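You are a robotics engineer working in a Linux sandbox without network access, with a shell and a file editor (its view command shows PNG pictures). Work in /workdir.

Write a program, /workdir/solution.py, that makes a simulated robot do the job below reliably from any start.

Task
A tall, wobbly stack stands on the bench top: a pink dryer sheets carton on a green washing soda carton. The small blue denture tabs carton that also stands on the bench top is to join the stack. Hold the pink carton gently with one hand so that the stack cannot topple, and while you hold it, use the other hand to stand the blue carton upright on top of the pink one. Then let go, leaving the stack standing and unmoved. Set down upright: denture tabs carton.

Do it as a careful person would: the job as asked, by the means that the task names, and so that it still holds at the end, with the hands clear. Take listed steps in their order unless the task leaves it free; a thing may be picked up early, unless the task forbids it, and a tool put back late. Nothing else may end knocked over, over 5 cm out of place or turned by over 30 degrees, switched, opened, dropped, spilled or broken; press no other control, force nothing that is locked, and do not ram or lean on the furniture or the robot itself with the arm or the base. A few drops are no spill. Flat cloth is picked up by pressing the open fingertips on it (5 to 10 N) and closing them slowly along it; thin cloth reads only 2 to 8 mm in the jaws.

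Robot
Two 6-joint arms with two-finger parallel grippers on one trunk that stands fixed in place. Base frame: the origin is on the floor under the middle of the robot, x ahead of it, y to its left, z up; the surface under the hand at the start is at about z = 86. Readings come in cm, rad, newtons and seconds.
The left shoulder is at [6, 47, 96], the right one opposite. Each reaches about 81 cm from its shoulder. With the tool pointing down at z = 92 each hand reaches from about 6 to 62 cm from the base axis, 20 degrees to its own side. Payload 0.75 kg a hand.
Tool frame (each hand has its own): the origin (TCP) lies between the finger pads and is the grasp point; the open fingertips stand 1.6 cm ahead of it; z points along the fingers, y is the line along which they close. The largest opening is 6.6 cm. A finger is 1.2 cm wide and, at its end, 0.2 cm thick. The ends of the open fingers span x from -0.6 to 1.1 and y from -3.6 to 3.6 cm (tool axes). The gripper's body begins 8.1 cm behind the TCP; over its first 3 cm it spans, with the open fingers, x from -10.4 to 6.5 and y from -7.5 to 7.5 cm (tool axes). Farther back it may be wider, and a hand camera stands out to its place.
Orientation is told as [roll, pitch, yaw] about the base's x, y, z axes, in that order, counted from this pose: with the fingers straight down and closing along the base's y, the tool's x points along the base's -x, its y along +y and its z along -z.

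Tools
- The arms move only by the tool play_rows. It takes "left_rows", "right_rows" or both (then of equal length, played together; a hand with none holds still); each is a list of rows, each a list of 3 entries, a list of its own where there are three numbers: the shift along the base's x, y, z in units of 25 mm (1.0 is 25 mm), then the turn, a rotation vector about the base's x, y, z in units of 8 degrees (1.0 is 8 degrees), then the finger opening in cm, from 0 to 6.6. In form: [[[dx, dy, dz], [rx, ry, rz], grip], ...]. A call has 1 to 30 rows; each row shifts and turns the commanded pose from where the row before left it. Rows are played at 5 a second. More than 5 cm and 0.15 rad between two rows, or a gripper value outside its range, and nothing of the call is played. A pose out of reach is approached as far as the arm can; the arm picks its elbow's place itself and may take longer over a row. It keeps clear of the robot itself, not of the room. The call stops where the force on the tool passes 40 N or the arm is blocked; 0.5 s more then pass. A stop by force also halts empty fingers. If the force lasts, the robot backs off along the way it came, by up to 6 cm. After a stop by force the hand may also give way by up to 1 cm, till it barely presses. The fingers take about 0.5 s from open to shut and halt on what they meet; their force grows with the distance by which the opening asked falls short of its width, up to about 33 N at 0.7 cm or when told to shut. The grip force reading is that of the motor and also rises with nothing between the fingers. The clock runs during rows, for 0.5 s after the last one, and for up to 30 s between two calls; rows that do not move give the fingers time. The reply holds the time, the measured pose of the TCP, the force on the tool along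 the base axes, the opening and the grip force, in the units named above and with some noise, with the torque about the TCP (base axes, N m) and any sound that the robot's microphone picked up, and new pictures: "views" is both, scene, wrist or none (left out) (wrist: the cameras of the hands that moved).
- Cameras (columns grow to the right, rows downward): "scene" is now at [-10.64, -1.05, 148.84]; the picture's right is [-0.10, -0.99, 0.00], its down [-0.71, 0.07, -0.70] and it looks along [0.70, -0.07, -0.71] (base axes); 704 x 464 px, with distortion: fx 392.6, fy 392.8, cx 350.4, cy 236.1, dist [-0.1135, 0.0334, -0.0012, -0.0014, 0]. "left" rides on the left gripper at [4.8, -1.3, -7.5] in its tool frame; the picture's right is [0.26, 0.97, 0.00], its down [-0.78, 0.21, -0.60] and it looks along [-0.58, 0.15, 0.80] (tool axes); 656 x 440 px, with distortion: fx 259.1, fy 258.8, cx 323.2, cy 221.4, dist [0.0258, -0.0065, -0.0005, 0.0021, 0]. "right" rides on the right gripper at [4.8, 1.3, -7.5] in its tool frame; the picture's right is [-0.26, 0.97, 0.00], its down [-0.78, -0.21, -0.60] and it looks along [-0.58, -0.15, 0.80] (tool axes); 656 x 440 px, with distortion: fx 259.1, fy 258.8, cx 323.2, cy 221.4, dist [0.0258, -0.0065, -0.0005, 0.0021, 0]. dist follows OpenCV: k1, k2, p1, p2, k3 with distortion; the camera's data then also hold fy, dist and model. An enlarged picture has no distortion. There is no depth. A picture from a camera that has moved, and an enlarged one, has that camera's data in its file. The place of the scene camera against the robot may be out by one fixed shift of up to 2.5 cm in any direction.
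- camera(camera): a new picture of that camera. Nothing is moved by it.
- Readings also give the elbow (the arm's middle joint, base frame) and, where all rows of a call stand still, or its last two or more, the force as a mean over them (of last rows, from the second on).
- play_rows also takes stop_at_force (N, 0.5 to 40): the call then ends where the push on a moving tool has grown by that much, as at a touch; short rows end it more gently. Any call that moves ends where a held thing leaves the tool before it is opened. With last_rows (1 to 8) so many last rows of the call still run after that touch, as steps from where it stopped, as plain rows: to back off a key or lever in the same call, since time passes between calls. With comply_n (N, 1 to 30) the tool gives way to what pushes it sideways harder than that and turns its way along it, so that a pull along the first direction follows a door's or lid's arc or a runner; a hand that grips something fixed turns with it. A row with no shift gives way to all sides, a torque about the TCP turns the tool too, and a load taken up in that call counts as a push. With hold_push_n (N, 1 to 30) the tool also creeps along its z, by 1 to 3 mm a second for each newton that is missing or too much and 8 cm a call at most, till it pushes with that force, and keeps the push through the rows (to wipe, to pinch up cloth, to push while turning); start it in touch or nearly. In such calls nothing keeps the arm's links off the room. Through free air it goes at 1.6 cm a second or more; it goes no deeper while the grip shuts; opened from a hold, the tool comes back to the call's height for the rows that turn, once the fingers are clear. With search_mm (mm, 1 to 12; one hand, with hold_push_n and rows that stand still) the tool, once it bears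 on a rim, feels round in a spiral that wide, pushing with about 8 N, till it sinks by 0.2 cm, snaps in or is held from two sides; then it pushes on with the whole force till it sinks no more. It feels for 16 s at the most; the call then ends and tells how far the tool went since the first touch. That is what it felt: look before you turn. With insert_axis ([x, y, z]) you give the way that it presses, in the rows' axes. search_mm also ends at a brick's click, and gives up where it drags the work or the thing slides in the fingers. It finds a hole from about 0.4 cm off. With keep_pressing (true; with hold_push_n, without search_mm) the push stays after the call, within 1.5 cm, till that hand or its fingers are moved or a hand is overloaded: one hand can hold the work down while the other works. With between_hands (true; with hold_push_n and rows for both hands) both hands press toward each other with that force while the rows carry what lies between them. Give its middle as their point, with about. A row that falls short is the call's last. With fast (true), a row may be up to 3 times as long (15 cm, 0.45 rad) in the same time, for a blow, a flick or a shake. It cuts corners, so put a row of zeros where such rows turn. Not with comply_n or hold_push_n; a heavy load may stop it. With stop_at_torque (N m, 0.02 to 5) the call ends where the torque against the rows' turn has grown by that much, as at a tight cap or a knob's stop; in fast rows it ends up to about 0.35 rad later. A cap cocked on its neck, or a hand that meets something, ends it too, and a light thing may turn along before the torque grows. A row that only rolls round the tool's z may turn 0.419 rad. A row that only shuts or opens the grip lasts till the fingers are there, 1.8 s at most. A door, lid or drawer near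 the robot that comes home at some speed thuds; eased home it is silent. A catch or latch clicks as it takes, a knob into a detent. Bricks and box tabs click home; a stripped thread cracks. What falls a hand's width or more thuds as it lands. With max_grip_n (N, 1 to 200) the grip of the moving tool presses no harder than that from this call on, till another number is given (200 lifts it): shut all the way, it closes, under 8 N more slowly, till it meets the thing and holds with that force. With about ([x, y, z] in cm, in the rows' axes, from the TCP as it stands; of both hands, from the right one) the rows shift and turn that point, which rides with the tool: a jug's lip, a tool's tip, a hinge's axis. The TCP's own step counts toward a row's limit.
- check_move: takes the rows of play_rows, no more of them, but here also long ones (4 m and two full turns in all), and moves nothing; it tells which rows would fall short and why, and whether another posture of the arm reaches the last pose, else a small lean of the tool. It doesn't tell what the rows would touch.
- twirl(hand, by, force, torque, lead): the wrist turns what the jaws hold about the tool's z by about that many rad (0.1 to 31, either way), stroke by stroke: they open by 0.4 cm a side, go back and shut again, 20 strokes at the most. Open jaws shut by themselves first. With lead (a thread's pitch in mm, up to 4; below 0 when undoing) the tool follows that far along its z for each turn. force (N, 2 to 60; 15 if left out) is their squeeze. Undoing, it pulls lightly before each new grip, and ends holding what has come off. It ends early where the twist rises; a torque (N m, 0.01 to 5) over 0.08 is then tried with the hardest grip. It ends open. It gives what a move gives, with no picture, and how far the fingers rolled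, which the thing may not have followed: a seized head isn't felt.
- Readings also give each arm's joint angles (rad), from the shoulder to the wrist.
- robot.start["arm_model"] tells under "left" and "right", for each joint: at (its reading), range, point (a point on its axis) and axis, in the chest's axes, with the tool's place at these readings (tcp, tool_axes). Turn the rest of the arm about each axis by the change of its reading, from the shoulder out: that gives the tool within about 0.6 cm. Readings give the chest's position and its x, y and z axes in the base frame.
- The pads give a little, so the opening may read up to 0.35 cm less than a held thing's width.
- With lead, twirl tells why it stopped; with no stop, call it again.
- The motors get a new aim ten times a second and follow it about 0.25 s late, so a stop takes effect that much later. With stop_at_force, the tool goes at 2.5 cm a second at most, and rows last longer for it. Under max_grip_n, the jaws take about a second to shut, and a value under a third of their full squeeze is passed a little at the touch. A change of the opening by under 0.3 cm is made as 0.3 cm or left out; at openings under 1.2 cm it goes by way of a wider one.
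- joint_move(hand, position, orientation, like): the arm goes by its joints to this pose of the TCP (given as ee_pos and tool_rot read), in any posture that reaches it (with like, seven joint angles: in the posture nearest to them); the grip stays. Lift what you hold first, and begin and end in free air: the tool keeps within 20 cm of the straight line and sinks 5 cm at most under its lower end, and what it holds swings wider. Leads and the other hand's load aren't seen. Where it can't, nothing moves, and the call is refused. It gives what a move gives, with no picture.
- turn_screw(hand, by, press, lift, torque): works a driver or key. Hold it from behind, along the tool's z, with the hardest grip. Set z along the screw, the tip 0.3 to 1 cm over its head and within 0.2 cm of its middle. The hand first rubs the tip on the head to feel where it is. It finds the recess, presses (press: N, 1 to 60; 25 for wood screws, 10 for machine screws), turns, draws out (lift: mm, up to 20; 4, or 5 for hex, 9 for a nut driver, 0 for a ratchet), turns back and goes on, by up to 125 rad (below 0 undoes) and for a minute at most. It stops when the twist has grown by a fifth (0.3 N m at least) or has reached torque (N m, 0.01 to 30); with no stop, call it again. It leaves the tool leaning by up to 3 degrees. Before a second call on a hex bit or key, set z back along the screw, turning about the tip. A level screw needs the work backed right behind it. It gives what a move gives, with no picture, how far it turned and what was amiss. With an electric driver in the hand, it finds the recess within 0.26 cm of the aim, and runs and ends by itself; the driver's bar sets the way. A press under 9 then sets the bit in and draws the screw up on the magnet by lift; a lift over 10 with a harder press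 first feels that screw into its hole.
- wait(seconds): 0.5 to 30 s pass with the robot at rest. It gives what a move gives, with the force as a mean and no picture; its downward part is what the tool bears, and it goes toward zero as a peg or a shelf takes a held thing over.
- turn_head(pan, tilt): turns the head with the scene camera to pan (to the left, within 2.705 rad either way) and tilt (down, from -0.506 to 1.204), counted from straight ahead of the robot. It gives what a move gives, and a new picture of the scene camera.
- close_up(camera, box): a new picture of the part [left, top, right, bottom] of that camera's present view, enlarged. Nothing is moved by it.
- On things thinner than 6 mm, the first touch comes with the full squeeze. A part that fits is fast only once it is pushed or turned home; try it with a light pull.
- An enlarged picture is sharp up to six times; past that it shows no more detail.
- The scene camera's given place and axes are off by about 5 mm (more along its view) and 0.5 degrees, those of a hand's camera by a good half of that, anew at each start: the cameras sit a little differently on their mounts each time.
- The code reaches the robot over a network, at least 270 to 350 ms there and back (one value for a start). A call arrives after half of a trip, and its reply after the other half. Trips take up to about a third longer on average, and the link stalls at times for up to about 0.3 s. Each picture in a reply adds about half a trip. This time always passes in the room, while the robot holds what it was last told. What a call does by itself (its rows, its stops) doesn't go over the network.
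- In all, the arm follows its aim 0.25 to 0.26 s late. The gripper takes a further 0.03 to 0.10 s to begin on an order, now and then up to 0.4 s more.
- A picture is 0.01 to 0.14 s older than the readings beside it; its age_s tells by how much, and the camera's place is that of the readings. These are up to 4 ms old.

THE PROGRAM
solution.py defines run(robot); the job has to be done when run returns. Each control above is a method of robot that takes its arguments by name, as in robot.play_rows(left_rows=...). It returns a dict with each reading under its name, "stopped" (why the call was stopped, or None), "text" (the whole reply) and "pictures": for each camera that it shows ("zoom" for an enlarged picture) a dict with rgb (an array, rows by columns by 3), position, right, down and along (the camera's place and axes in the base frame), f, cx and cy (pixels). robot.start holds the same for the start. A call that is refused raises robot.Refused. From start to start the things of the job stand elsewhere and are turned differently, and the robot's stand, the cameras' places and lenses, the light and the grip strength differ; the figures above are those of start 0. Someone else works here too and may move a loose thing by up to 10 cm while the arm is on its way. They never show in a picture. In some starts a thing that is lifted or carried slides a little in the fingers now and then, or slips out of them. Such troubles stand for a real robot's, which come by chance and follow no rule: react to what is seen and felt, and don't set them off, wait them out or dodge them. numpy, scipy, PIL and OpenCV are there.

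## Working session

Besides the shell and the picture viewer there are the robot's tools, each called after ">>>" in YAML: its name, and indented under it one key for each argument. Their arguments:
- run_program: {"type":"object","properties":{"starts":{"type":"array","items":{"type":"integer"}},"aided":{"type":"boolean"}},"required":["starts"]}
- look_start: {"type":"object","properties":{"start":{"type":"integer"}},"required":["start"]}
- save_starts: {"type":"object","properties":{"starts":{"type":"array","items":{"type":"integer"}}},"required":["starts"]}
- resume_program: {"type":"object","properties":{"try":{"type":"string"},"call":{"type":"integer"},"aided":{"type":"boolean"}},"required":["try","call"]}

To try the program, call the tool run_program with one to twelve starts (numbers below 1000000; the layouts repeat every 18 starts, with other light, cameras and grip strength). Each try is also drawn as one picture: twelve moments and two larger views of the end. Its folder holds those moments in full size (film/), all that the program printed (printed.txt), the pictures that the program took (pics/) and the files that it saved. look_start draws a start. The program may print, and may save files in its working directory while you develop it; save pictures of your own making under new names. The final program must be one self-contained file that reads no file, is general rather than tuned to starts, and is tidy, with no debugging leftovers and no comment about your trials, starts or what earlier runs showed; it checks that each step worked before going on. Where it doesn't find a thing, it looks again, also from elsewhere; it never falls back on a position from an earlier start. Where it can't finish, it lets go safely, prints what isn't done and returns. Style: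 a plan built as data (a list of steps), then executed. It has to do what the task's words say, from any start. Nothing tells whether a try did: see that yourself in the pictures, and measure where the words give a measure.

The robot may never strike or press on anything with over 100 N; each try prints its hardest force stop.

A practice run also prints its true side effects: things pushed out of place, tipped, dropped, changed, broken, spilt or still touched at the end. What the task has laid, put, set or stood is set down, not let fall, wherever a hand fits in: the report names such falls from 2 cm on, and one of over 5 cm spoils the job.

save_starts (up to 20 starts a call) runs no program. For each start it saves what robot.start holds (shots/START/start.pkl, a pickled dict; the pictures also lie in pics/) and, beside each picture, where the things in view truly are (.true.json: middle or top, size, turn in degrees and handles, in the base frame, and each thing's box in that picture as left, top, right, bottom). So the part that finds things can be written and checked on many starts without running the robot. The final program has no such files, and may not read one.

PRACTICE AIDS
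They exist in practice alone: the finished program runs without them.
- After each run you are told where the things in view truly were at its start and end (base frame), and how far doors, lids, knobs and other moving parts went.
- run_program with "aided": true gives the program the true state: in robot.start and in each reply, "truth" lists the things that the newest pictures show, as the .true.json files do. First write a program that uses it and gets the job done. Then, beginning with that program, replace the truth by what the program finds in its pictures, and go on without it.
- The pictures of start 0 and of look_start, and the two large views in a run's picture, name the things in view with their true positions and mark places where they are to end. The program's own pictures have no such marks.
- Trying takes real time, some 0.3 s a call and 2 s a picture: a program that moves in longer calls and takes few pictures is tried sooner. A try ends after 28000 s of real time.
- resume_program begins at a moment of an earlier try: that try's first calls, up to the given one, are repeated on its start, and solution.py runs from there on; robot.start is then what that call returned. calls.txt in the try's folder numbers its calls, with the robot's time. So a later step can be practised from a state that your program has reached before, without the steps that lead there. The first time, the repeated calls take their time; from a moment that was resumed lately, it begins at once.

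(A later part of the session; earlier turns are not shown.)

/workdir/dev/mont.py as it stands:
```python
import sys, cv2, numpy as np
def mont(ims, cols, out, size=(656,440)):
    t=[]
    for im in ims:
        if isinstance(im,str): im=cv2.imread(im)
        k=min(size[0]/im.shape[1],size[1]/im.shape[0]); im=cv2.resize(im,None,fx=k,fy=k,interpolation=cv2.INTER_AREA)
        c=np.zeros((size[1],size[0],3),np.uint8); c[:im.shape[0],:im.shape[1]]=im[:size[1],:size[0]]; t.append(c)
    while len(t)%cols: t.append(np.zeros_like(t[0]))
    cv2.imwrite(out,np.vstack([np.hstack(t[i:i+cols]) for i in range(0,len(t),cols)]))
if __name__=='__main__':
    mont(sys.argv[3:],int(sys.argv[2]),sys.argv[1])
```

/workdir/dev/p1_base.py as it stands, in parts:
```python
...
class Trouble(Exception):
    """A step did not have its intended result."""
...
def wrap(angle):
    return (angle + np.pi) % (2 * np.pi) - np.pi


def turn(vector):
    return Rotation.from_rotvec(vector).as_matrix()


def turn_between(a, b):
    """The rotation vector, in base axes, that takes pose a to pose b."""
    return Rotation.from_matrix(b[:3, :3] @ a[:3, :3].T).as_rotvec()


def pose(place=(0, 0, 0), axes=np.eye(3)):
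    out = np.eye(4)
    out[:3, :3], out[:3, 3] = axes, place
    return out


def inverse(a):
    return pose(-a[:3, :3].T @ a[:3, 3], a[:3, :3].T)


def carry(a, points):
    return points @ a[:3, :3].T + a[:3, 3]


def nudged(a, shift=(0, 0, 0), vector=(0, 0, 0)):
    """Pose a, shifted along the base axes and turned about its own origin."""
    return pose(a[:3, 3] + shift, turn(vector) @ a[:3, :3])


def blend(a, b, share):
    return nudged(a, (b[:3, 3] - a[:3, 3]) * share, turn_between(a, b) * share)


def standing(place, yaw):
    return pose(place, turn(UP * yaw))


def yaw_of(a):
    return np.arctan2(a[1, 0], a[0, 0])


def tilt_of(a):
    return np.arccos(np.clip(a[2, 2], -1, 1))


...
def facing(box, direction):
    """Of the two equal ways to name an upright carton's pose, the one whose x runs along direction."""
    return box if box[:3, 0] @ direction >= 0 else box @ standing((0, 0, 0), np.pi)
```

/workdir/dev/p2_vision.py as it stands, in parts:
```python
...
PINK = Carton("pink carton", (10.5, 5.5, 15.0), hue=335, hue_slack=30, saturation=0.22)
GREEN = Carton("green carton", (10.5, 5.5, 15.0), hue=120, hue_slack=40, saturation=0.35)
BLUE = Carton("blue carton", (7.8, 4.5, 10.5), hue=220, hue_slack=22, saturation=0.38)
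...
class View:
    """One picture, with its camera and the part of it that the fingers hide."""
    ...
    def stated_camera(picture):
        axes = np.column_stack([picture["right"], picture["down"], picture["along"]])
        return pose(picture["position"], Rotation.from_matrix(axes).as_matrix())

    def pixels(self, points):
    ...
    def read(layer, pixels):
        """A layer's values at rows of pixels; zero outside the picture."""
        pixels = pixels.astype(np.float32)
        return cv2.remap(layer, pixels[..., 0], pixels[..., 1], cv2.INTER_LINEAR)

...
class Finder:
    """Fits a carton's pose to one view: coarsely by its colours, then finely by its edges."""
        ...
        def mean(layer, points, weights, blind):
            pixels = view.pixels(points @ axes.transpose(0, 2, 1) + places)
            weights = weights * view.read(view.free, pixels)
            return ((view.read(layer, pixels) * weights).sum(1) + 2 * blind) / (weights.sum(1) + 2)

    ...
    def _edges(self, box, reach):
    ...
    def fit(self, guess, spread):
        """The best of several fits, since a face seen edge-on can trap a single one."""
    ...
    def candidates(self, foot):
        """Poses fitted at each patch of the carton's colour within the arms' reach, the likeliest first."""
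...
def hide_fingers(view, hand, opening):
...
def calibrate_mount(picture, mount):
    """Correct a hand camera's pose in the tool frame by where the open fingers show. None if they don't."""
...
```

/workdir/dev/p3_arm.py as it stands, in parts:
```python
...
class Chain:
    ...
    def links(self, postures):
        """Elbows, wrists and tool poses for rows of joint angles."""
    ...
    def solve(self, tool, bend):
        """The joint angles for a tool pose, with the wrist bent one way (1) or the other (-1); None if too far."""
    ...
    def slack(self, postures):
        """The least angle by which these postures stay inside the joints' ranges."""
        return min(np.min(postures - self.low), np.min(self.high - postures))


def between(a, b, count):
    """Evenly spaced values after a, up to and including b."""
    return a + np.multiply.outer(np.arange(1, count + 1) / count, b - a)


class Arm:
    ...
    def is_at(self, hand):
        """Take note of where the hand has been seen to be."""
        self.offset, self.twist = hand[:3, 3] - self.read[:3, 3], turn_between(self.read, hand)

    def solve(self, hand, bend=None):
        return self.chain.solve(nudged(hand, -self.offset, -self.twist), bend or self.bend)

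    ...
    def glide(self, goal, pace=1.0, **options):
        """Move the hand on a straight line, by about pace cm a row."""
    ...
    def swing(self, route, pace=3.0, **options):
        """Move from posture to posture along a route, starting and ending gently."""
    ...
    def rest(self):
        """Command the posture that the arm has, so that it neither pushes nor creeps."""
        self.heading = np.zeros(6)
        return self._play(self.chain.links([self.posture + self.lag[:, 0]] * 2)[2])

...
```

```bash
cd /workdir/dev; cat > p4_plan.py <<'EOF'


# ---------------------------------------------------------------- choosing grasps and routes

SIDE_DIP = 10 * DEG
PINCH = 1.0
FINGER_BALLS = [(x, side * y, z, radius) for side in (-1, 1)
                for x, y, z, radius in ((0.3, 3.5, 1.2, 0.6), (0.1, 4.2, -1.5, 1.5), (-0.2, 5.3, -4.8, 2.3))]
BODY_BALLS = [(0, -4.5, -9.6, 3.2), (0, 4.5, -9.6, 3.2), (4.3, -1.3, -9, 2.3), (4.3, 1.3, -9, 2.3),
              (-5.5, 0, -10, 2.4), (-9.5, 0, -10, 2.4), (0, 0, -10, 3.6), (0, 0, -15, 4), (0, 0, -20, 4.5)]
HAND_BALLS = np.array(FINGER_BALLS + BODY_BALLS)
LOAD_BALLS = np.array([(x, 0, z, 2.6) for x in (-1.8, 1.8) for z in (-3.1, 0, 3.1)])

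Grip = namedtuple("Grip", "arm box grasp bend")


def grasp_at(contact, dip):
    """The tool in a carton's frame: along the carton's x, dipping, camera underneath, pinching at contact."""
    axes = turn((0, dip - np.pi / 2, 0)) @ TOOL_DOWN
    return pose(contact - PINCH * axes[:, 2], axes)


def backed(hand, back, up=0.0):
    return nudged(hand, UP * up - back * hand[:3, 2])


def lookout(hand):
    """From where the hand's camera first looks at a carton that it is to take."""
    dip = np.arcsin(-hand[2, 2])
    return nudged(backed(hand, 10, 3), vector=hand[:3, 1] * 12 * DEG * (dip < 45 * DEG))


def both_ways(box):
    return box, box @ standing((0, 0, 0), np.pi)


class Planner:
    """Weighs postures and routes against the bench, the stack and the things that stand about."""

    DETOURS = ((0, 0), (0, 12), (8, 8), (4, 26))

    def __init__(self, arms, pink):
        self.arms, self.pink = arms, pink
        x, y, _ = pink[:3, 3]
        self.solids = [(pose((x, y, BENCH_Z - 50)), np.array([200, 200, 50])),
                       (nudged(pink, -UP * GREEN.half[2]), PINK.half + UP * GREEN.half[2])]
        self.clutter = [(pose((x + 39.5, y, BENCH_Z)), np.array([30, 200, 15])),
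                        (pose((x + 18, y + 69, BENCH_Z)), np.array([30, 50, 11]))]

    @staticmethod
    def balls(arm, postures, held=None):
        """Centres, for each posture, and radii of balls that cover hand, forearm and load."""
        elbows, wrists, tools = arm.chain.links(postures)
        local = HAND_BALLS
        if held is not None:
            local = np.vstack([local, np.column_stack([carry(held, LOAD_BALLS[:, :3]), LOAD_BALLS[:, 3]])])
        hand = local[:, :3] @ (turn(arm.twist) @ tools[:, :3, :3]).transpose(0, 2, 1) + tools[:, None, :3, 3]
        forearm = between(wrists, elbows, 5).transpose(1, 0, 2)
        return np.concatenate([hand, forearm], 1) + arm.offset, np.concatenate([local[:, 3], [4.0] * 5])

    def clearance(self, arm, postures, held=None, blue=None):
        """For each posture, the narrowest gap between the arm and its surroundings."""
        centres, radii = self.balls(arm, postures, held)

        def gaps(box, half):
            beyond = np.abs(carry(inverse(box), centres)) - half
            return np.linalg.norm(np.maximum(beyond, 0), axis=2) + np.minimum(beyond.max(2), 0) - radii

        body = slice(len(FINGER_BALLS), len(HAND_BALLS))
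        least = [gaps(*solid).min(1) for solid in self.solids + [(blue, BLUE.half)] * (blue is not None)]
        least += [gaps(*zone)[:, body].min(1) + 1 for zone in self.clutter]
        other = next(each for each in self.arms if each is not arm)
        other_centres, other_radii = self.balls(other, other.posture)
        spans = np.linalg.norm(centres[:, :, None] - other_centres[0], axis=3) - radii[:, None] - other_radii
        return np.min(least + [spans.min((1, 2)) - 2], 0)

    @staticmethod
    def postures(arm, hands, bend):
        """The postures for a run of hand poses, if the arm has room to correct itself at each."""
        postures = [arm.solve(hand, bend) for hand in hands]
        if any(posture is None for posture in postures):
            return None
        postures = np.array(postures)
        span = np.linalg.norm(arm.chain.links(postures)[1] - carry(arm.chain.chest, arm.chain.shoulder), axis=1)
        easy = (arm.chain.slack(postures) > 0.15 and np.abs(postures[:, 4]).min() > 0.35
                and span.max() < arm.chain.upper + arm.chain.lower - 1.5
                and np.abs(np.diff(postures, axis=0)).max(initial=0) < 1.0)
        return postures if easy else None

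    def route(self, arm, start, goal, held=None, blue=None):
        """The best of some detours from one posture to another, as a list of postures; None if all are tight."""
        first, last = (nudged(tool, arm.offset, arm.twist) for tool in arm.chain.links([start, goal])[2])
        floor = min(2.5, self.clearance(arm, [start, goal], held, blue).min() - 0.4)
        best, least = None, np.inf
        for leave, arrive in itertools.product(self.DETOURS, repeat=2):
            corners = backed(first, *leave), backed(last, *arrive)
            shares = (0, 1) if held is None else (0, 0.25, 0.5, 0.75, 1)
            stops = [arm.solve(blend(*corners, share), np.sign((goal if share else start)[4])) for share in shares]
            stops = [stop for stop in stops if stop is not None and arm.chain.slack(stop) > 0.1] + [goal]
            line = np.vstack([between(a, b, 12) for a, b in zip([start] + stops, stops)])
            gaps = self.clearance(arm, line, held, blue)
            steps = np.abs(np.diff(line, axis=0, prepend=[start])) @ (4, 4, 3, 1, 2, 1)
            risk = 30 * np.exp(-gaps / 2)
            if held is not None:
                risk += 20 * (1 - (arm.chain.links(line)[2] @ held)[:, 2, 2])
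            if gaps.min() > floor and steps @ (1 + risk) < least:
                best, least = stops, steps @ (1 + risk)
        return best

    def room(self, grip):
        """By how much a way in to a carton on the bench is wider than needed; negative if it won't do."""
        hand = grip.box @ grip.grasp
        hands = [lookout(hand), backed(hand, 6), backed(hand, 3), hand, backed(hand, 0, 4)]
        postures = self.postures(grip.arm, hands, grip.bend)
        if postures is None:
            return -np.inf
        return np.min(self.clearance(grip.arm, postures) - (4.0, 2.0, 1.5, 1.3, 1.3))

    def spot_on_stack(self, arm, held, bend, pink):
        """The blue carton's pose on the pink one, turned no more than the arm's reach demands."""
        square = facing(pink, pink[:3, 3] - carry(arm.chain.chest, arm.chain.shoulder))
        place = pink[:3, 3] + UP * (PINK.half[2] + BLUE.half[2])
        outward = place - carry(arm.chain.chest, arm.chain.shoulder)
        way = np.sign(wrap(np.arctan2(outward[1], outward[0]) - yaw_of(square)))
        for angle in np.arange(0, 41, 4) * DEG:
            spot = standing(place, yaw_of(square) + way * angle)
            hand = spot @ inverse(held)
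            if self.postures(arm, [backed(hand, 10, 4), backed(hand, 0, 2.5), hand], bend) is not None:
                return spot
        return None

    def hold(self, arm):
        """The grip on the pink carton's narrow side that is nearer to this arm."""
        box = facing(self.pink, self.pink[:3, 3] - carry(arm.chain.chest, arm.chain.shoulder))
        return Grip(arm, box, grasp_at(np.array([3.0 - PINK.half[0], 0, 1.0]), SIDE_DIP), 1)

    def grips(self, arm, blue, dips):
        """The grips on the blue carton that there is room for, the roomiest first."""
        grips = [Grip(arm, box, grasp_at(UP * 2.3, dip), bend)
                 for dip in dips for box in both_ways(blue) for bend in (1, -1)]
        scored = [(min(self.room(grip), 2) - 0.01 * rank, grip) for rank, grip in enumerate(grips)]
        return [grip for room, grip in sorted(scored, key=lambda pair: -pair[0]) if room > 0]

    def can_carry(self, grip, spot, hover):
        """Whether the arm gets to this grip, and with the carton from there to a hover over the spot."""
        arm, hand = grip.arm, grip.box @ grip.grasp
        look, lifted, there = (arm.solve(each, grip.bend) for each in
                               (lookout(hand), backed(hand, 0, 4), backed(spot @ grip.grasp, *hover)))
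        return (there is not None and self.route(arm, arm.posture, look, blue=grip.box) is not None
                and self.route(arm, lifted, there, inverse(grip.grasp)) is not None)

    def side_grip(self, arm, blue):
        """A grip from the side, the only kind with which the arm reaches the top of the stack."""
        for grip in self.grips(arm, blue, [SIDE_DIP]):
            spot = self.spot_on_stack(arm, inverse(grip.grasp), grip.bend, self.pink)
            if spot is not None and self.can_carry(grip, spot, (10, 4)):
                return grip
        return None

    def shift(self, arm, blue):
        """A grip from above, and a spot on the bench to which it takes the carton for a grip from the side."""
        x, y, _ = self.pink[:3, 3]
        spots = [standing((x + ahead, y + left, blue[2, 3]), yaw * DEG) for ahead, left, yaw in
                 ((-2, -24, 75), (-6, -20, 85), (-2, -24, 25), (-13, -12, 85), (-13, 2, -85), (-13, 2, 90))]
        spots = [spot for spot in spots if any(self.grips(each, spot, [SIDE_DIP]) for each in self.arms)]
        for grip in self.grips(arm, blue, np.array([75, 90, 60, 45, 30]) * DEG):
            for spot in (each for spot in spots for each in both_ways(spot)):
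                if self.room(grip._replace(box=spot)) > 0 and self.can_carry(grip, spot, (0, 3)):
                    return grip, spot
        return None
EOF
cat > dbg.py <<'EOF'
import sys,pickle,glob,json,time
src=''.join(open(f).read() for f in sorted(glob.glob('/workdir/dev/p[1-5]_*.py')))
exec(compile(src,'sol','exec'))
from mont import mont
np.set_printoptions(precision=2,suppress=True,linewidth=200)
def draw(view,carton,box,im=None):
    im=(view.rgb[:,:,::-1]*255).astype(np.uint8).copy() if im is None else im
    f=Finder(view,carton); pts,inked,edge,out,shown,found=f._edges(box,2)
    u=view.pixels(carry(box,pts)); g=np.abs(((u-edge)*out).sum(1))<1.2
    for a,s,fo,ok in zip(u,shown,found,g):
        cv2.circle(im,tuple(int(round(x)) for x in a),1,(0,255,0) if fo and ok else (0,0,255) if s else (255,0,255),-1)
    return im
def tpose(t): return standing(np.array(t['centre'])+[0,0,0.05*(t['size'][2]==10.5 and t['centre'][2]==91.2)],t['yaw']*DEG)
def hand(r,side): return pose(r[side+'_ee_pos'],Rotation.from_euler('xyz',r[side+'_tool_rot']).as_matrix()@TOOL_DOWN)
def mount_of(st,side): return calibrate_mount(st['pictures'][side],inverse(hand(st,side))@View.stated_camera(st['pictures'][side]))
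class Fake:
    def __init__(s,n): s.start=pickle.load(open(f'/workdir/shots/{n}/start.pkl','rb'))
def layout(s):
    T={t['name']:t for t in json.load(open(f'/workdir/shots/{s}/pics/000_scene.true.json'))['things']}
    return tpose(T['dryer sheets box']),tpose(T['denture tabs box'])
EOF
cat > t14.py <<'EOF'
from dbg import *
R=Fake(0); arms=[Arm(R,'right'),Arm(R,'left')]
def desc(g,P):
    h=g.box@g.grasp
    return f"{g.arm.side} az {yaw_of(g.box)/DEG:.0f} dip {np.arcsin(-h[2,2])/DEG:.0f} bend {g.bend} room {P.room(g):.1f} q {g.arm.solve(h,g.bend).round(1)}"
for s in range(18):
    pink,blue=layout(s); P=Planner(arms,pink); t=time.time(); o=''
    for a in arms:
        g=P.side_grip(a,blue)
        if g:
            sp=P.spot_on_stack(a,inverse(g.grasp),g.bend,pink); o='SIDE '+desc(g,P)+f' place az {yaw_of(sp)/DEG:.0f}'
            h=g.box@g.grasp; l=a.solve(backed(h,0,4),g.bend); r=P.route(a,l,a.solve(backed(sp@g.grasp,10,4),g.bend),inverse(g.grasp))
            line=np.vstack([between(x,y,12) for x,y in zip([l]+r,r)]); o+=f' tilt {np.arccos((a.chain.links(line)[2]@inverse(g.grasp))[:,2,2].min())/DEG:.0f} q5min {np.abs(line[:,4]).min():.2f}'
            break
    else:
        for a in arms:
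            x=P.shift(a,blue)
            if x: o='SHIFT '+desc(x[0],P)+f' to {x[1][:2,3]} {yaw_of(x[1])/DEG:.0f}'; break
    print(s,blue[:2,3],o,f't{time.time()-t:.1f}')
EOF
python3 t14.py
```

```text
0 [ 37.6 -32. ] SIDE right az -2 dip 10 bend 1 room 1.5 q [ 1.   0.1  2.7 -2.1  1.2  2.8] place az 90 tilt 6 q5min 0.56 t0.1
1 [52.6 -9.9] SIDE right az 9 dip 10 bend 1 room 1.5 q [ 0.9  0.6  1.8 -2.1  0.9  2.4] place az 78 tilt 10 q5min 0.17 t0.1
2 [ 44.  -15.8] SHIFT right az -92 dip 90 bend 1 room 0.2 q [0.7 0.5 1.2 0.  1.4 2.3] to [ 39. -19.] 75 t0.1
3 [ 33.  -25.1] SIDE right az 2 dip 10 bend 1 room 1.5 q [ 1.3  0.1  2.6 -1.8  1.3  2.7] place az 90 tilt 6 q5min 0.53 t0.1
4 [ 36.9 -15.8] SIDE left az -43 dip 10 bend 1 room 1.5 q [ 1.3  0.8  1.3 -2.1  0.6  2.3] place az -90 tilt 9 q5min 0.57 t0.1
5 [ 28.6 -24.2] SIDE right az 0 dip 10 bend 1 room 1.5 q [ 1.5  0.2  2.6 -1.6  1.4  2.7] place az 90 tilt 7 q5min 0.56 t0.1
6 [35.4 -8.8] SIDE right az 47 dip 10 bend -1 room 1.5 q [ 1.   0.3  2.4  0.2 -0.9 -0.1] place az 90 tilt 8 q5min 0.21 t0.1
7 [ 47.1 -22.9] SIDE right az 5 dip 10 bend 1 room 1.5 q [ 0.8  0.3  2.3 -2.2  1.   2.7] place az 78 tilt 6 q5min 0.63 t0.1
8 [ 44.3 -13.2] SIDE right az 26 dip 10 bend 1 room 1.5 q [ 0.9  0.3  2.2 -2.6  0.9  2.8] place az 90 tilt 5 q5min 0.49 t0.1
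9 [33. -7.] SIDE right az -15 dip 10 bend 1 room 1.5 q [ 1.4  0.6  1.6 -1.4  1.5  2.3] place az 90 tilt 9 q5min 0.70 t0.1
10 [ 30.9 -21.2] SIDE right az 74 dip 10 bend 1 room 1.5 q [ 0.3  0.1  2.7  2.1  1.2 -2.8] place az 90 tilt 1 q5min 0.97 t0.1
11 [ 33.  -20.6] SIDE right az 51 dip 10 bend -1 room 1.5 q [ 0.6  0.1  2.8 -0.3 -1.1  0.1] place az 90 tilt 4 q5min 0.33 t0.1
12 [ 41.6 -21.8] SHIFT right az -84 dip 75 bend 1 room 2.0 q [ 0.7  0.4  1.4 -0.2  1.5  2.2] to [ 39. -19.] 75 t0.1
13 [ 43.5 -23.8] SHIFT right az 81 dip 75 bend 1 room 0.6 q [ 0.5  0.2  1.7  0.2  1.1 -1.1] to [ 39. -24.] 75 t0.1
14 [38.1 -7.4] SHIFT right az 104 dip 45 bend 1 room 2.4 q [ 0.6  0.4  1.6  0.9  1.  -1.7] to [ 39. -19.] 75 t0.1
15 [ 38.9 -24.2] SIDE right az -53 dip 10 bend 1 room 1.5 q [ 1.1  0.6  1.7 -1.1  1.8  2.4] place az 90 tilt 10 q5min 0.76 t0.1
16 [35.8 -7.3] SIDE right az 74 dip 10 bend 1 room 1.5 q [ 0.7  0.3  2.3  2.4  1.  -2.8] place az 90 tilt 1 q5min 0.82 t0.1
17 [31.9 -2.2] SIDE left az -54 dip 10 bend -1 room 1.5 q [ 1.2  0.4  2.1  0.3 -0.8 -0.2] place az -90 tilt 9 q5min 0.17 t0.1
```

```bash
cd /workdir/dev; python3 - <<'EOF'
s=open('p4_plan.py').read()
s=s.replace('''        self.arms, self.pink = arms, pink
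''','''        self.arms, self.pink, self.foreseen = arms, pink, {}
''')
s=s.replace('''        other = next(each for each in self.arms if each is not arm)
        other_centres, other_radii = self.balls(other, other.posture)
''','''        other = self.other(arm)
        other_centres, other_radii = self.balls(other, self.foreseen.get(other, other.posture))
''')
s=s.replace('''    @staticmethod
    def balls(''','''    def other(self, arm):
        return next(each for each in self.arms if each is not arm)

    @staticmethod
    def balls(''')
s=s.replace('''        for grip in self.grips(arm, blue, [SIDE_DIP]):
            spot = self.spot_on_stack(arm, inverse(grip.grasp), grip.bend, self.pink)
            if spot is not None and self.can_carry(grip, spot, (10, 4)):
                return grip
        return None
''','''        hold = self.hold(self.other(arm))
        holding = hold.arm.solve(hold.box @ hold.grasp, hold.bend)
        if holding is None:
            return None
        ahead = Planner(self.arms, self.pink, {hold.arm: holding})
        for grip in ahead.grips(arm, blue, [SIDE_DIP]):
            spot = self.spot_on_stack(arm, inverse(grip.grasp), grip.bend, self.pink)
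            if spot is not None and ahead.can_carry(grip, spot, (10, 4)):
                return grip
        return None
''')
s=s.replace('''    def __init__(self, arms, pink):
        self.arms, self.pink, self.foreseen = arms, pink, {}
''','''    def __init__(self, arms, pink, foreseen=()):
        self.arms, self.pink, self.foreseen = arms, pink, dict(foreseen)
''')
open('p4_plan.py','w').write(s)
s=open('p2_vision.py').read()
s+='''

# ---------------------------------------------------------------- the head camera

def credible(seen, support=0.5):
    return seen.support > support and seen.match > 0.5


class Head:
    """The head camera. The known height of the stack corrects the camera's stated height."""

    GAZES = ((-0.1, 0.78), (-0.6, 0.8), (0.45, 0.8), (-0.1, 1.1))

    def __init__(self, robot):
        self.robot, self.lift = robot, 0.0
        self.wide = self._view(robot.start["pictures"]["scene"])

    def _view(self, picture):
        return View(picture, nudged(View.stated_camera(picture), UP * self.lift))

    def raise_by(self, rise):
        self.lift += rise
        self.wide.camera = nudged(self.wide.camera, UP * rise)

    def gaze(self, pan, tilt):
        self.wide = self._view(self.robot.turn_head(pan=float(pan), tilt=float(tilt))["pictures"]["scene"])

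    def close_up(self, *things):
        """An enlarged view of some (carton, pose) pairs, with the black grippers masked out."""
        signs = np.array(list(itertools.product((-1, 1), repeat=3)))
        corners = np.vstack([carry(box, signs * (carton.half + 1.5)) for carton, box in things])
        pixels = self.wide.pixels(corners)
        if np.any(pixels < -10) or np.any(pixels > self.wide.size + 10):
            x, y, z = corners.mean(0) - self.wide.camera[:3, 3]
            self.gaze(np.arctan2(y, x), min(np.arctan2(-z, np.hypot(x, y)), 1.2))
            pixels = self.wide.pixels(corners)
        size = self.wide.size * np.clip((np.ptp(pixels, axis=0) / self.wide.size).max(), 0.2, 1)
        corner = np.clip((pixels.min(0) + pixels.max(0) - size) / 2, 0, self.wide.size - size)
        box = [int(value) for value in (*corner, *(corner + size))]
        view = self._view(self.robot.close_up(camera="scene", box=box)["pictures"]["zoom"])
        _, saturation, value = cv2.split(view.hsv)
        dark = ((value < 0.24) & (value * saturation < 0.05)).astype(np.uint8)
        view.free = 1 - cv2.dilate(cv2.erode(dark, np.ones((7, 7))), np.ones((11, 11))).astype(np.float32)
        return view

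    def confirm(self, carton, box, spread):
        """The carton's pose near where it is expected, or None if it isn't there."""
        seen = Finder(self.close_up((carton, box)), carton).fit(box, spread)
        say("confirm", carton.name, box, seen)  # DEV
        return seen.pose if credible(seen) else None

    def search(self, carton, foot):
        """Look all over the bench for a carton that stands at this height."""
        for gaze in self.GAZES:
            self.gaze(*gaze)
            for seen in Finder(self.wide, carton).candidates(foot)[:2]:
                box = self.confirm(carton, seen.pose, (1, 1, 1, DEG, DEG, 4 * DEG)) if credible(seen, 0.4) else None
                if box is not None:
                    return box
        raise Trouble(f"the {carton.name} is nowhere to be seen")
'''
open('p2_vision.py','w').write(s)
EOF
cat > p5_job.py <<'EOF'


# ---------------------------------------------------------------- the job

STEADYING_FORCE, CARRYING_FORCE = 6.0, 10.0
LIKELY_THERE = (0.7, 0.7, 0.5, DEG, DEG, 3 * DEG)


class Job:
    """What is known of the cartons and the hands, and the steps that work on them."""

    def __init__(self, robot):
        self.robot, self.head = robot, Head(robot)
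        self.arms = [Arm(robot, "right"), Arm(robot, "left")]
        self.pink = self.blue = self.planner = self.grip = self.holder = None
        self.held = {}
        self.ways_out = {arm: [] for arm in self.arms}

    # ------------------------------------------------------------ skills

    def travel(self, arm, hand, bend, **options):
        """Go round the obstacles to a hand pose."""
        goal = arm.solve(hand, bend)
        held = self.held.get(arm)
        route = goal is not None and self.planner.route(arm, arm.posture, goal, held, None if self.held else self.blue)
        if not route:
            raise Trouble(f"the {arm.side} arm finds no clear way")
        return arm.swing(route, 3.0 if held is None else 2.0, **options)

    def sight(self, arm, reply, carton, box, shift, angle):
        """Work out where the hand truly is from how its camera sees a carton of known pose."""
        view = View(reply["pictures"][arm.side], arm.hand @ arm.mount)
        hide_fingers(view, arm.hand, arm.width)
        seen = Finder(view, carton).fit(box, [shift] * 3 + [angle] * 3)
        say("sight", carton.name, box, seen, hand=arm.hand, mount=arm.mount, side=arm.side, spread=(shift, angle))  # DEV
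        if not credible(seen, 0.4):
            raise Trouble(f"the {arm.side} hand does not see the {carton.name} where it was")
        arm.is_at(box @ inverse(seen.pose) @ arm.hand)

    def take(self, grip, carton, force):
        """Steer the open hand round a carton by its camera, and close it."""
        arm, box = grip.arm, grip.box
        hand = box @ grip.grasp
        reply = self.travel(arm, lookout(hand), grip.bend, views="wrist")
        if self.head.confirm(carton, box, LIKELY_THERE) is None:
            raise Trouble(f"the {carton.name} is no longer where it was")
        self.sight(arm, reply, carton, box, 2.0, 4 * DEG)
        play = (OPEN - 2 * carton.half[1]) / 2
        outside = np.min(carton.half[::2] / np.maximum(np.abs(grip.grasp[::2, 2]), 0.1)) + (grip.grasp[:3, 3] @ grip.grasp[:3, 2]) + 1.7
        outside = np.abs(grip.grasp[::2, 2]) @ carton.half[::2] + grip.grasp[:3, 3] @ grip.grasp[:3, 2] + 1.7
        self.ways_out[arm] = [nudged(backed(hand, 9, 2), -arm.offset, -arm.twist)]
        shift, angle = 0.8, 2 * DEG
        for back in (outside + 1.0, outside / 2, 0):
            goal = backed(hand, back)
            for _ in range(5):
                self.sight(arm, arm.glide(goal, views="wrist"), carton, box, shift, angle)
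                shift, angle = 0.3, 0.7 * DEG
                miss = carry(inverse(goal), arm.hand[:3, 3] + 1.6 * arm.hand[:3, 2]) - (0, 0, 1.6)
                say("  miss", f"back {back:.1f} {miss.round(2)} {(turn_between(goal, arm.hand) / DEG).round(1)} off {arm.offset.round(2)} tw {(arm.twist / DEG).round(1)}")  # DEV
                if (abs(miss[1]) < 0.3 * play and np.linalg.norm(miss) < 0.8
                        and np.linalg.norm(turn_between(goal, arm.hand)) < 3 * DEG):
                    break
            else:
                raise Trouble(f"the {arm.side} hand cannot line up with the {carton.name}")
            if back:
                self.ways_out[arm].append(nudged(goal, -arm.offset, -arm.twist))
        arm.grip(0, force)
        say("  gripped", f"width {arm.width}")  # DEV
        if abs(arm.width + 0.15 - 2 * carton.half[1]) > 0.45:
            raise Trouble(f"the {arm.side} hand has not got the {carton.name}")

    def let_go(self, arm):
        """Open a hand and draw it out the way it came in."""
        if arm.opening < OPEN:
            arm.rest()
            arm.grip(OPEN, CARRYING_FORCE)
        self.held.pop(arm, None)
        if arm is self.holder:
            self.holder = None
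        while self.ways_out[arm]:
            arm.glide(nudged(self.ways_out[arm].pop(), arm.offset, arm.twist))

    def lift(self, grip):
        arm = grip.arm
        self.take(grip, BLUE, CARRYING_FORCE)
        self.held[arm], self.ways_out[arm] = inverse(arm.hand) @ grip.box, []
        arm.glide(backed(arm.hand, 0, 4))
        self.check_load(arm)

    @staticmethod
    def check_load(arm):
        if arm.width < 2 * BLUE.half[1] - 0.7:
            raise Trouble(f"the blue carton has slipped out of the {arm.side} hand")

    def see_load(self, arm, shift, angle, pink=None):
        """Measure how the blue carton hangs in the hand and, if asked, where the pink one is."""
        self.check_load(arm)
        guess = arm.hand @ self.held[arm]
        view = self.head.close_up((BLUE, guess), *[(PINK, pink)] * (pink is not None))
        seen = Finder(view, BLUE).fit(guess, [shift] * 3 + [angle] * 3)
        say("load", BLUE.name, guess, seen)  # DEV
        if not credible(seen, 0.4):
            raise Trouble("the blue carton cannot be made out in the hand")
        self.held[arm] = inverse(arm.hand) @ seen.pose
        if pink is not None:
            below = Finder(view, PINK).fit(pink, LIKELY_THERE)
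            say("below", PINK.name, pink, below)  # DEV
            if not credible(below, 0.4):
                raise Trouble("the pink carton cannot be made out under the blue one")
            pink = below.pose
        return seen.pose, pink

    def lower(self, arm, spot):
        """Lower the blue carton till the hand sinks no farther, which means that it stands."""
        hand = spot @ inverse(self.held[arm])
        for depth in np.arange(0.7, 2.6, 0.6):
            goal = backed(hand, 0, -depth)
            arm.glide(goal, 0.35, learn=False)
            say("  lower", f"depth {depth:.1f} miss {(arm.hand[:3, 3] - goal[:3, 3]).round(2)}")  # DEV
            if arm.hand[2, 3] - goal[2, 3] > 0.55:
                arm.rest()
                return
        raise Trouble("the blue carton finds nothing to stand on")

    def leave(self, arm, back, up):
        """Let go of the blue carton where it stands."""
        self.blue = arm.hand @ self.held[arm]
        self.ways_out[arm] = [nudged(backed(arm.hand, share * back, share * up), -arm.offset, -arm.twist)
                              for share in (1, 0.5)]
        self.let_go(arm)

    def park(self, arm):
        self.travel(arm, nudged(arm.chain.links(arm.home)[2][0], arm.offset, arm.twist), 1)

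    # ------------------------------------------------------------ steps

    def align_cameras(self):
        for arm in self.arms:
            mount = calibrate_mount(self.robot.start["pictures"][arm.side], arm.mount)
            if mount is None:
                mount = calibrate_mount(self.robot.camera(camera=arm.side)["pictures"][arm.side], arm.mount)
            if mount is not None:
                arm.mount = mount

    def find_stack(self):
        foot = BENCH_Z + 2 * GREEN.half[2]
        box = self.head.search(PINK, foot)
        self.head.raise_by(foot + PINK.half[2] - box[2, 3])
        self.pink = standing((*box[:2, 3], foot + PINK.half[2]), yaw_of(box))
        self.planner = Planner(self.arms, self.pink)

    def find_blue(self):
        box = self.head.search(BLUE, BENCH_Z)
        eye, height = self.head.wide.camera[:3, 3], BENCH_Z + BLUE.half[2]
        if tilt_of(box) > 8 * DEG or abs(box[2, 3] - height) > 2:
            raise Trouble("the blue carton does not stand on the bench")
        self.blue = standing(eye + (box[:3, 3] - eye) * (height - eye[2]) / (box[2, 3] - eye[2]), yaw_of(box))

    def choose_grip(self):
        """Find a grip from the side; where there is none, first move the carton to where there is."""
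        arms = sorted(self.arms, key=lambda arm: np.linalg.norm(arm.chain.links(arm.home)[1][0] - self.blue[:3, 3]))
        for arm in arms:
            if arm is self.holder:
                self.let_go(arm)
                self.park(arm)
            self.grip = self.planner.side_grip(arm, self.blue)
            if self.grip is not None:
                say("grip", f"{arm.side} az {yaw_of(self.grip.box) / DEG:.0f} bend {self.grip.bend}")  # DEV
                return
            shift = self.planner.shift(arm, self.blue)
            if shift is not None:
                say("shift", f"{arm.side} az {yaw_of(shift[0].box) / DEG:.0f} dip {np.arcsin(-shift[0].grasp[2, 2]) / DEG:.0f} to {shift[1][:2, 3].round()} {yaw_of(shift[1]) / DEG:.0f}")  # DEV
                self.move_on_bench(*shift)
                self.find_blue()
                self.grip = next(filter(None, (self.planner.side_grip(each, self.blue) for each in arms)), None)
                if self.grip is not None:
                    return
                break
        raise Trouble("no hand has room to take the blue carton")

    def move_on_bench(self, grip, spot):
        arm = grip.arm
        self.lift(grip)
        self.travel(arm, backed(spot @ inverse(self.held[arm]), 0, 3), grip.bend)
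        self.see_load(arm, 1.0, 4 * DEG)
        arm.glide(backed(spot @ inverse(self.held[arm]), 0, 1.2))
        self.lower(arm, spot)
        self.leave(arm, 9, 2)
        self.park(arm)

    def hold_pink(self):
        arm = self.planner.other(self.grip.arm)
        if self.holder is not arm:
            self.take(self.planner.hold(arm), PINK, STEADYING_FORCE)
            self.holder = arm
            self.head.confirm(PINK, self.pink, LIKELY_THERE)  # DEV

    def pick_up_blue(self):
        self.lift(self.grip)

    def stand_blue(self):
        arm, bend, pink = self.grip.arm, self.grip.bend, self.pink

        def spot():
            found = self.planner.spot_on_stack(arm, self.held[arm], bend, pink)
            if found is None:
                raise Trouble(f"the {arm.side} arm does not reach the top of the stack")
            return found

        self.travel(arm, backed(spot() @ inverse(self.held[arm]), 10, 4), bend)
        _, pink = self.see_load(arm, 1.5, 6 * DEG, pink)
        target = spot()
        for height in (3.0, 1.2, 1.2, 1.2, 1.2):
            target = pose(carry(pink, UP * (PINK.half[2] + BLUE.half[2])), target[:3, :3])
            arm.glide(backed(target @ inverse(self.held[arm]), 0, height))
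            blue, pink = self.see_load(arm, 0.6, 2 * DEG, pink)
            miss = blue[:3, 3] - carry(pink, UP * (PINK.half[2] + BLUE.half[2] + height))
            say("  hover", f"{miss.round(2)} tilt {tilt_of(blue) / DEG:.1f}")  # DEV
            if height < 2 and np.linalg.norm(miss[:2]) < 0.4 and tilt_of(blue) < 2 * DEG:
                break
        else:
            raise Trouble("the blue carton cannot be lined up over the pink one")
        self.lower(arm, pose(carry(pink, UP * (PINK.half[2] + BLUE.half[2])), target[:3, :3]))
        blue, pink = self.see_load(arm, 0.4, 1.5 * DEG, pink)
        say("  stands", f"{(blue[:3, 3] - carry(pink, UP * (PINK.half[2] + BLUE.half[2]))).round(2)} tilt {tilt_of(blue) / DEG:.1f}")  # DEV
        self.leave(arm, 11, 3)

    def release_pink(self):
        self.let_go(self.holder)

    def check_stack(self):
        view = self.head.close_up((BLUE, self.blue), (PINK, self.pink))
        say("end", BLUE.name, self.blue, Finder(view, BLUE).fit(self.blue, LIKELY_THERE))  # DEV
        say("end", PINK.name, self.pink, Finder(view, PINK).fit(self.pink, LIKELY_THERE))  # DEV


Step = namedtuple("Step", "words action")

PLAN = [
    Step("align the hand cameras", Job.align_cameras),
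    Step("find the stack", Job.find_stack),
    Step("find the blue carton", Job.find_blue),
    Step("choose a grip on the blue carton", Job.choose_grip),
    Step("hold the pink carton", Job.hold_pink),
    Step("pick up the blue carton", Job.pick_up_blue),
    Step("stand the blue carton on the pink one", Job.stand_blue),
    Step("let go of the pink carton", Job.release_pink),
    Step("check the stack", Job.check_stack),
]


def run(robot):
    job = Job(robot)
    for step in PLAN:
        say("==", step.words)  # DEV
        try:
            step.action(job)
        except (Trouble, robot.Refused) as trouble:
            print(f"Not done: {step.words} ({trouble}).")
            return
EOF
cat > footer.py <<'EOF'


# ---- development only
import pickle, traceback
np.set_printoptions(precision=2, suppress=True, linewidth=200)
CALLS, NOTES, LINES = [], [], []

def say(tag, what, guess=None, seen=None, **more):
    text = f"{tag} {what}"
    if seen is not None:
        text += f" d {(seen.pose[:3, 3] - guess[:3, 3]).round(2)} {(turn_between(guess, seen.pose) / DEG).round(1)} s {seen.support:.2f} m {seen.match:.2f}"
        NOTES.append(dict(tag=tag, what=what, call=len(CALLS) - 1, guess=guess, pose=seen.pose, support=seen.support, match=seen.match, **more))
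    LINES.append(f"[{len(CALLS)}] " + text)

class Logged:
    def __init__(self, robot):
        self._robot, self.start, self.Refused = robot, robot.start, robot.Refused
        self._last = {}
    def __getattr__(self, name):
        def call(**kw):
            reply = getattr(self._robot, name)(**kw)
            CALLS.append((name, kw, reply))
            if reply.get("stopped"):
                LINES.append(f"[{len(CALLS)}] STOP {reply['stopped']}")
            for line in reply.get("text", "").split("\n"):
                if "sound" in line.lower():
                    LINES.append(f"[{len(CALLS)}] {line}")
            for t in reply.get("truth") or []:
                if t["name"] in ("dryer sheets box", "washing soda box", "denture tabs box"):
                    now = (t["centre"], t["yaw"], t["tilt"])
                    if self._last.get(t["name"]) != now:
                        LINES.append(f"[{len(CALLS)}]     truth {t['name'][:5]} {now}")
                    self._last[t["name"]] = now
            return reply
        return call

_run = run
def run(robot):
    try:
        _run(Logged(robot))
    except Exception:
        LINES.append(traceback.format_exc()); print(traceback.format_exc()[-600:])
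    times = [r["time_s"] for _, _, r in CALLS if "time_s" in r]
    print("calls", len(CALLS), "time", times[-1] if times else 0)
    open("log.txt", "w").write("\n".join(LINES) + "\n")
    pickle.dump(dict(start=robot.start, calls=CALLS, notes=NOTES), open("log.pkl", "wb"))
EOF
cat > build.py <<'EOF'
import sys,glob,re
src=''.join(open(f).read() for f in sorted(glob.glob('/workdir/dev/p[1-5]_*.py')))
if sys.argv[1:]==['final']:
    src=''.join(l for l in src.splitlines(True) if not l.rstrip().endswith('# DEV'))
else:
    src+=open('/workdir/dev/footer.py').read()
compile(src,'solution.py','exec'); open('/workdir/solution.py','w').write(src); print(len(src.splitlines()),'lines')
EOF
sed -i "s/^from mont import mont/from mont import mont\ndef say(*a,**k): pass/" dbg.py
sed -i '/outside = np.min(carton.half/d' p5_job.py
python3 build.py; python3 t14.py | cut -c1-90 | sed -n '5p;18p'
```

```text
1131 lines
4 [ 36.9 -15.8] SHIFT right az 137 dip 75 bend 1 room 5.3 q [ 0.7  0.3  1.5  0.3  1.3 -1.8
17 [31.9 -2.2]  t0.1
```

>>> run_program:
  starts: [0]
  aided: true

```text
start 0: the program ran to its end; ended at 112 s after 45 calls; force stops 0; side effects: none; picture: runs/006_start0/film.png
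truly, at the start (base frame, cm): dryer sheets box middle [41.0, 0.0, 108.5], turned -90.0 degrees; denture tabs box middle [37.6, -32.0, 91.2], turned 178.0 degrees; toothbrush head middle [58.8, -58.0, 104.9], turned -90.0 degrees; hair colour box middle [35.0, 25.0, 91.2], turned -90.0 degrees; ultraviolet steriliser box start button middle [52.8, 40.9, 91.2], slid to -0.0 (shut 0.0, open 0.3); ultraviolet steriliser box lid middle [54.9, 54.0, 91.7], turned to -0.0 degrees (shut 0.0, open 100.0); electric toothbrush power button middle [57.4, -58.0, 96.5], slid to -0.0 (shut 0.0, open 0.3); ultraviolet steriliser box middle [55.0, 51.6, 88.5], turned -90.0 degrees; electric toothbrush middle [59.0, -58.0, 93.5], turned -90.0 degrees; bench jug middle [57.5, -30.0, 93.2], turned 0.0 degrees; brush washer pad middle [57.0, 28.0, 89.3], turned to 0.0 degrees (shut 0.0, open 360.0); brush washer middle [57.0, 26.5, 89.8], turned -90.0 degrees
truly, at the end (base frame, cm): dryer sheets box middle [40.9, 0.0, 108.5], turned -90.0 degrees; denture tabs box middle [40.0, 0.1, 121.2], turned -88.0 degrees; washing soda box middle [41.0, 0.0, 93.5], turned -90.0 degrees; hair colour box middle [35.0, 25.0, 91.2], turned -90.0 degrees; make-up brush middle [51.3, 9.0, 87.0], turned -86.0 degrees; brush washer switch middle [55.8, 21.1, 89.3], slid to 0.0 (shut 0.0, open 1.8); make-up brush middle [56.2, 9.0, 87.0], turned -95.0 degrees; brush washer pad middle [57.0, 28.0, 89.3], turned to 0.0 degrees (shut 0.0, open 360.0); brush washer middle [57.0, 26.5, 89.8], turned -90.0 degrees; wax block middle [62.0, 11.0, 86.7], turned -70.0 degrees; wax block middle [62.0, 16.0, 86.7], turned -90.0 degrees; heated roller middle [56.2, -9.7, 89.0], turned -90.0 degrees; heated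 roller middle [55.0, -14.9, 89.0], turned -90.0 degrees; ultraviolet steriliser box start button middle [52.8, 40.9, 91.2], slid to -0.0 (shut 0.0, open 0.3); teaspoon middle [63.0, -10.0, 86.7], turned -86.0 degrees; wax warmer lid middle [79.0, 10.0, 96.3], turned to -0.0 degrees (shut 0.0, open 105.0)
truly, parts that move: ultraviolet steriliser box start button slides from 0 (shut) to 3 (open) mm: -0 at the start, -0 to -0 on the way, -0 at the end; ultraviolet steriliser box lid turns from 0 (shut) to 100 (open) degrees: -0 at the start, -0 to -0 on the way, -0 at the end; electric toothbrush power button slides from 0 (shut) to 3 (open) mm: -0 at the start, -0 to -0 on the way, -0 at the end; brush washer pad turns from 0 (shut) to 360 (open) degrees: 0 at the start, 0 to 0 on the way, 0 at the end; brush washer switch slides from 0 (shut) to 18 (open) mm: 0 at the start, 0 to 0 on the way, 0 at the end; wax warmer dial turns from 0 (shut) to 180 (open) degrees: 0 at the start, 0 to 0 on the way, 0 at the end; bench third top drawer slides from 0 (shut) to 400 (open) mm: 0 at the start, 0 to 0 on the way, 0 at the end; straightener arm turns from 0 (shut) to 9 (open) degrees: 9 at the start, 9 to 9 on the way, 9 at the end
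calls 45 time 111.4
```

```bash
cd /workdir; cat runs/006_start0/log.txt
```

```text
[0] == align the hand cameras
[0] == find the stack
[1]     truth dryer ([41.0, 0.0, 108.5], -90.0, 0)
[1]     truth dentu ([37.6, -32.0, 91.2], 178.0, 0)
[2] confirm pink carton d [ 0.07 -0.05 -0.15] [-0.   0.3  0.1] s 0.80 m 0.93
[2] == find the blue carton
[4] confirm blue carton d [ 0.06 -0.13 -0.18] [0.  0.1 0. ] s 0.95 m 0.82
[4] == choose a grip on the blue carton
[4] grip right az -2 bend 1
[4] == hold the pink carton
[5]     truth washi ([41.0, 0.0, 93.5], -90.0, 0)
[6] confirm pink carton d [ 0.02 -0.   -0.02] [ 0.2  0.1 -0. ] s 0.81 m 0.94
[6] sight pink carton d [0.61 1.05 3.11] [-5.4  2.5  3.1] s 0.90 m 0.79
[7] sight pink carton d [0.95 0.55 0.08] [-0.3  0.  -0.1] s 0.86 m 0.75
[7]   miss back 5.8 [ 0.2  -0.92  0.57] [0.5 0.2 0.5] off [-1.06 -1.9  -2.05] tw [ 5.6 -2.5 -3. ]
[8] sight pink carton d [0.04 0.01 0.01] [-0.  -0.1  0.1] s 0.86 m 0.76
[8]   miss back 5.8 [ 0.07 -0.15  0.04] [ 0.1  0.3 -0. ] off [-1.09 -1.91 -2.05] tw [ 5.7 -2.4 -3.1]
[9] sight pink carton d [ 0.03  0.03 -0.03] [0.3 0.4 0.2] s 0.92 m 0.76
[9]   miss back 2.4 [ 0.26 -0.18  0.19] [-0.2 -0.2 -0.6] off [-1.11 -1.93 -2.05] tw [ 5.4 -2.8 -3.3]
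[10] sight pink carton d [ 0.03  0.01 -0.  ] [-0.   0.   0.1] s 0.92 m 0.76
[10]   miss back 2.4 [0.18 0.09 0.12] [ 0.1 -0.1  0.1] off [-1.12 -1.95 -2.05] tw [ 5.4 -2.9 -3.4]
[11] sight pink carton d [0.   0.01 0.03] [ 0.1  0.2 -0. ] s 0.87 m 0.76
[11]   miss back 0.0 [-0.05 -0.02  0.07] [-0.3 -0.2  0. ] off [-1.13 -1.96 -2.08] tw [ 5.3 -3.  -3.4]
[12]   gripped width 5.45
[13] confirm pink carton d [0.   0.04 0.01] [ 0.2  0.1 -0.1] s 0.84 m 0.93
[13] == pick up the blue carton
[15] confirm blue carton d [ 0.36 -0.23 -0.44] [ 0.  -0.3  0. ] s 0.95 m 0.79
[15] sight blue carton d [-1.14 -0.53 -1.23] [-4.1  0.1 -0.7] s 0.59 m 0.85
[16] sight blue carton d [ 0.01 -0.89  0.22] [-0.3  0.8  0.6] s 0.77 m 0.72
[16]   miss back 6.1 [0.36 0.59 0.05] [ 0.2 -0.4 -1.3] off [1.07 0.74 0.96] tw [ 4.4 -0.9  0.1]
[17] sight blue carton d [ 0.1   0.01 -0.11] [-0.3  0.7  0. ] s 0.90 m 0.72
[17]   miss back 6.1 [-0.19  0.17 -0.14] [ 0.8 -1.1  0.1] off [0.93 0.71 0.99] tw [ 4.7 -1.6  0.1]
[18] sight blue carton d [-0.15  0.04  0.09] [ 0.1  0.5 -0. ] s 0.88 m 0.72
[18]   miss back 2.5 [ 0.35 -0.11  0.19] [-0.3 -0.2  0.1] off [1.06 0.67 0.87] tw [ 4.7 -2.2  0.1]
[19] sight blue carton d [-0.07  0.04  0.06] [0.3 0.5 0. ] s 0.80 m 0.71
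[19]   miss back 0.0 [ 0.06 -0.03  0.08] [-0.1 -0.5 -0. ] off [1.11 0.65 0.81] tw [ 4.4 -2.6  0.1]
[20]     truth dryer ([41.0, 0.1, 108.5], -90.0, 0)
[20]     truth dentu ([37.6, -32.1, 91.2], 178.0, 0)
[20]   gripped width 4.42
[21]     truth dentu ([37.6, -32.5, 95.4], 177.0, 0)
[21] == stand the blue carton on the pink one
[22]     truth dentu ([35.6, -27.9, 125.4], -162.0, 4)
[23]     truth dentu ([40.3, -12.4, 126.6], -95.0, 10)
[24]     truth dentu ([40.7, -11.5, 125.0], -90.0, 9)
[25] load blue carton d [-0.57 -1.52 -1.63] [-6.2  5.2  0.9] s 0.58 m 0.85
[25] below pink carton d [-0.03  0.11  0.02] [ 0.4  0.  -0. ] s 0.89 m 0.94
[26]     truth dentu ([40.6, 0.1, 124.6], -90.0, 1)
[27] load blue carton d [-0.11 -0.06  0.2 ] [ 0.1  0.3 -0.3] s 0.60 m 0.88
[27] below pink carton d [ 0.18 -0.   -0.18] [-0.1  0.3 -0.1] s 0.79 m 0.93
[27]   hover [-0.07 -0.02  0.3 ] tilt 0.4
[28]     truth dentu ([40.7, 0.3, 122.1], -89.0, 1)
[29] load blue carton d [ 0.32  0.06 -0.12] [-0.2 -0.3 -0.2] s 0.57 m 0.89
[29] below pink carton d [-0.06 -0.01  0.04] [ 0.  -0.1  0.1] s 0.80 m 0.93
[29]   hover [ 0.51  0.18 -0.57] tilt 0.2
[30]     truth dentu ([40.3, 0.2, 122.3], -89.0, 1)
[31] load blue carton d [ 0.   -0.    0.03] [ 0.1 -0.1 -0.3] s 0.56 m 0.88
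[31] below pink carton d [-0.01  0.    0.01] [-0.  0.  0.] s 0.74 m 0.94
[31]   hover [ 0.17  0.1  -0.39] tilt 0.2
[32]     truth dryer ([40.9, 0.1, 108.5], -90.0, 0)
[32]     truth dentu ([40.1, 0.1, 121.2], -88.0, 1)
[32]   lower depth 0.7 miss [-0.07  0.    0.38]
[33]     truth dryer ([40.9, 0.0, 108.4], -90.0, 0)
[33]     truth dentu ([40.0, 0.1, 121.1], -88.0, 0)
[33]     truth washi ([41.0, 0.0, 93.4], -90.0, 0)
[33]   lower depth 1.3 miss [-0.17 -0.1   0.82]
[34]     truth dryer ([40.9, 0.0, 108.5], -90.0, 0)
[34]     truth dentu ([40.0, 0.1, 121.2], -88.0, 0)
[34]     truth washi ([41.0, 0.0, 93.5], -90.0, 0)
[35] load blue carton d [-0.07  0.04  0.08] [-1.3  0.6  1.1] s 0.57 m 0.89
[35] below pink carton d [-0.09 -0.05  0.04] [ 0.1 -0.7  0.2] s 0.72 m 0.94
[35]   stands [ 0.02  0.09 -0.4 ] tilt 0.4
[36]     truth dentu ([40.0, 0.1, 121.3], -88.0, 0)
[37]     truth dentu ([40.0, 0.1, 121.2], -88.0, 0)
[39] == let go of the pink carton
[44] == check the stack
[45] end blue carton d [-0.55 -0.    0.33] [ 0.6 -0.9  0.9] s 0.59 m 0.93
[45] end pink carton d [-0.01  0.04 -0.09] [ 0.3 -0.7 -0. ] s 0.74 m 0.95
```

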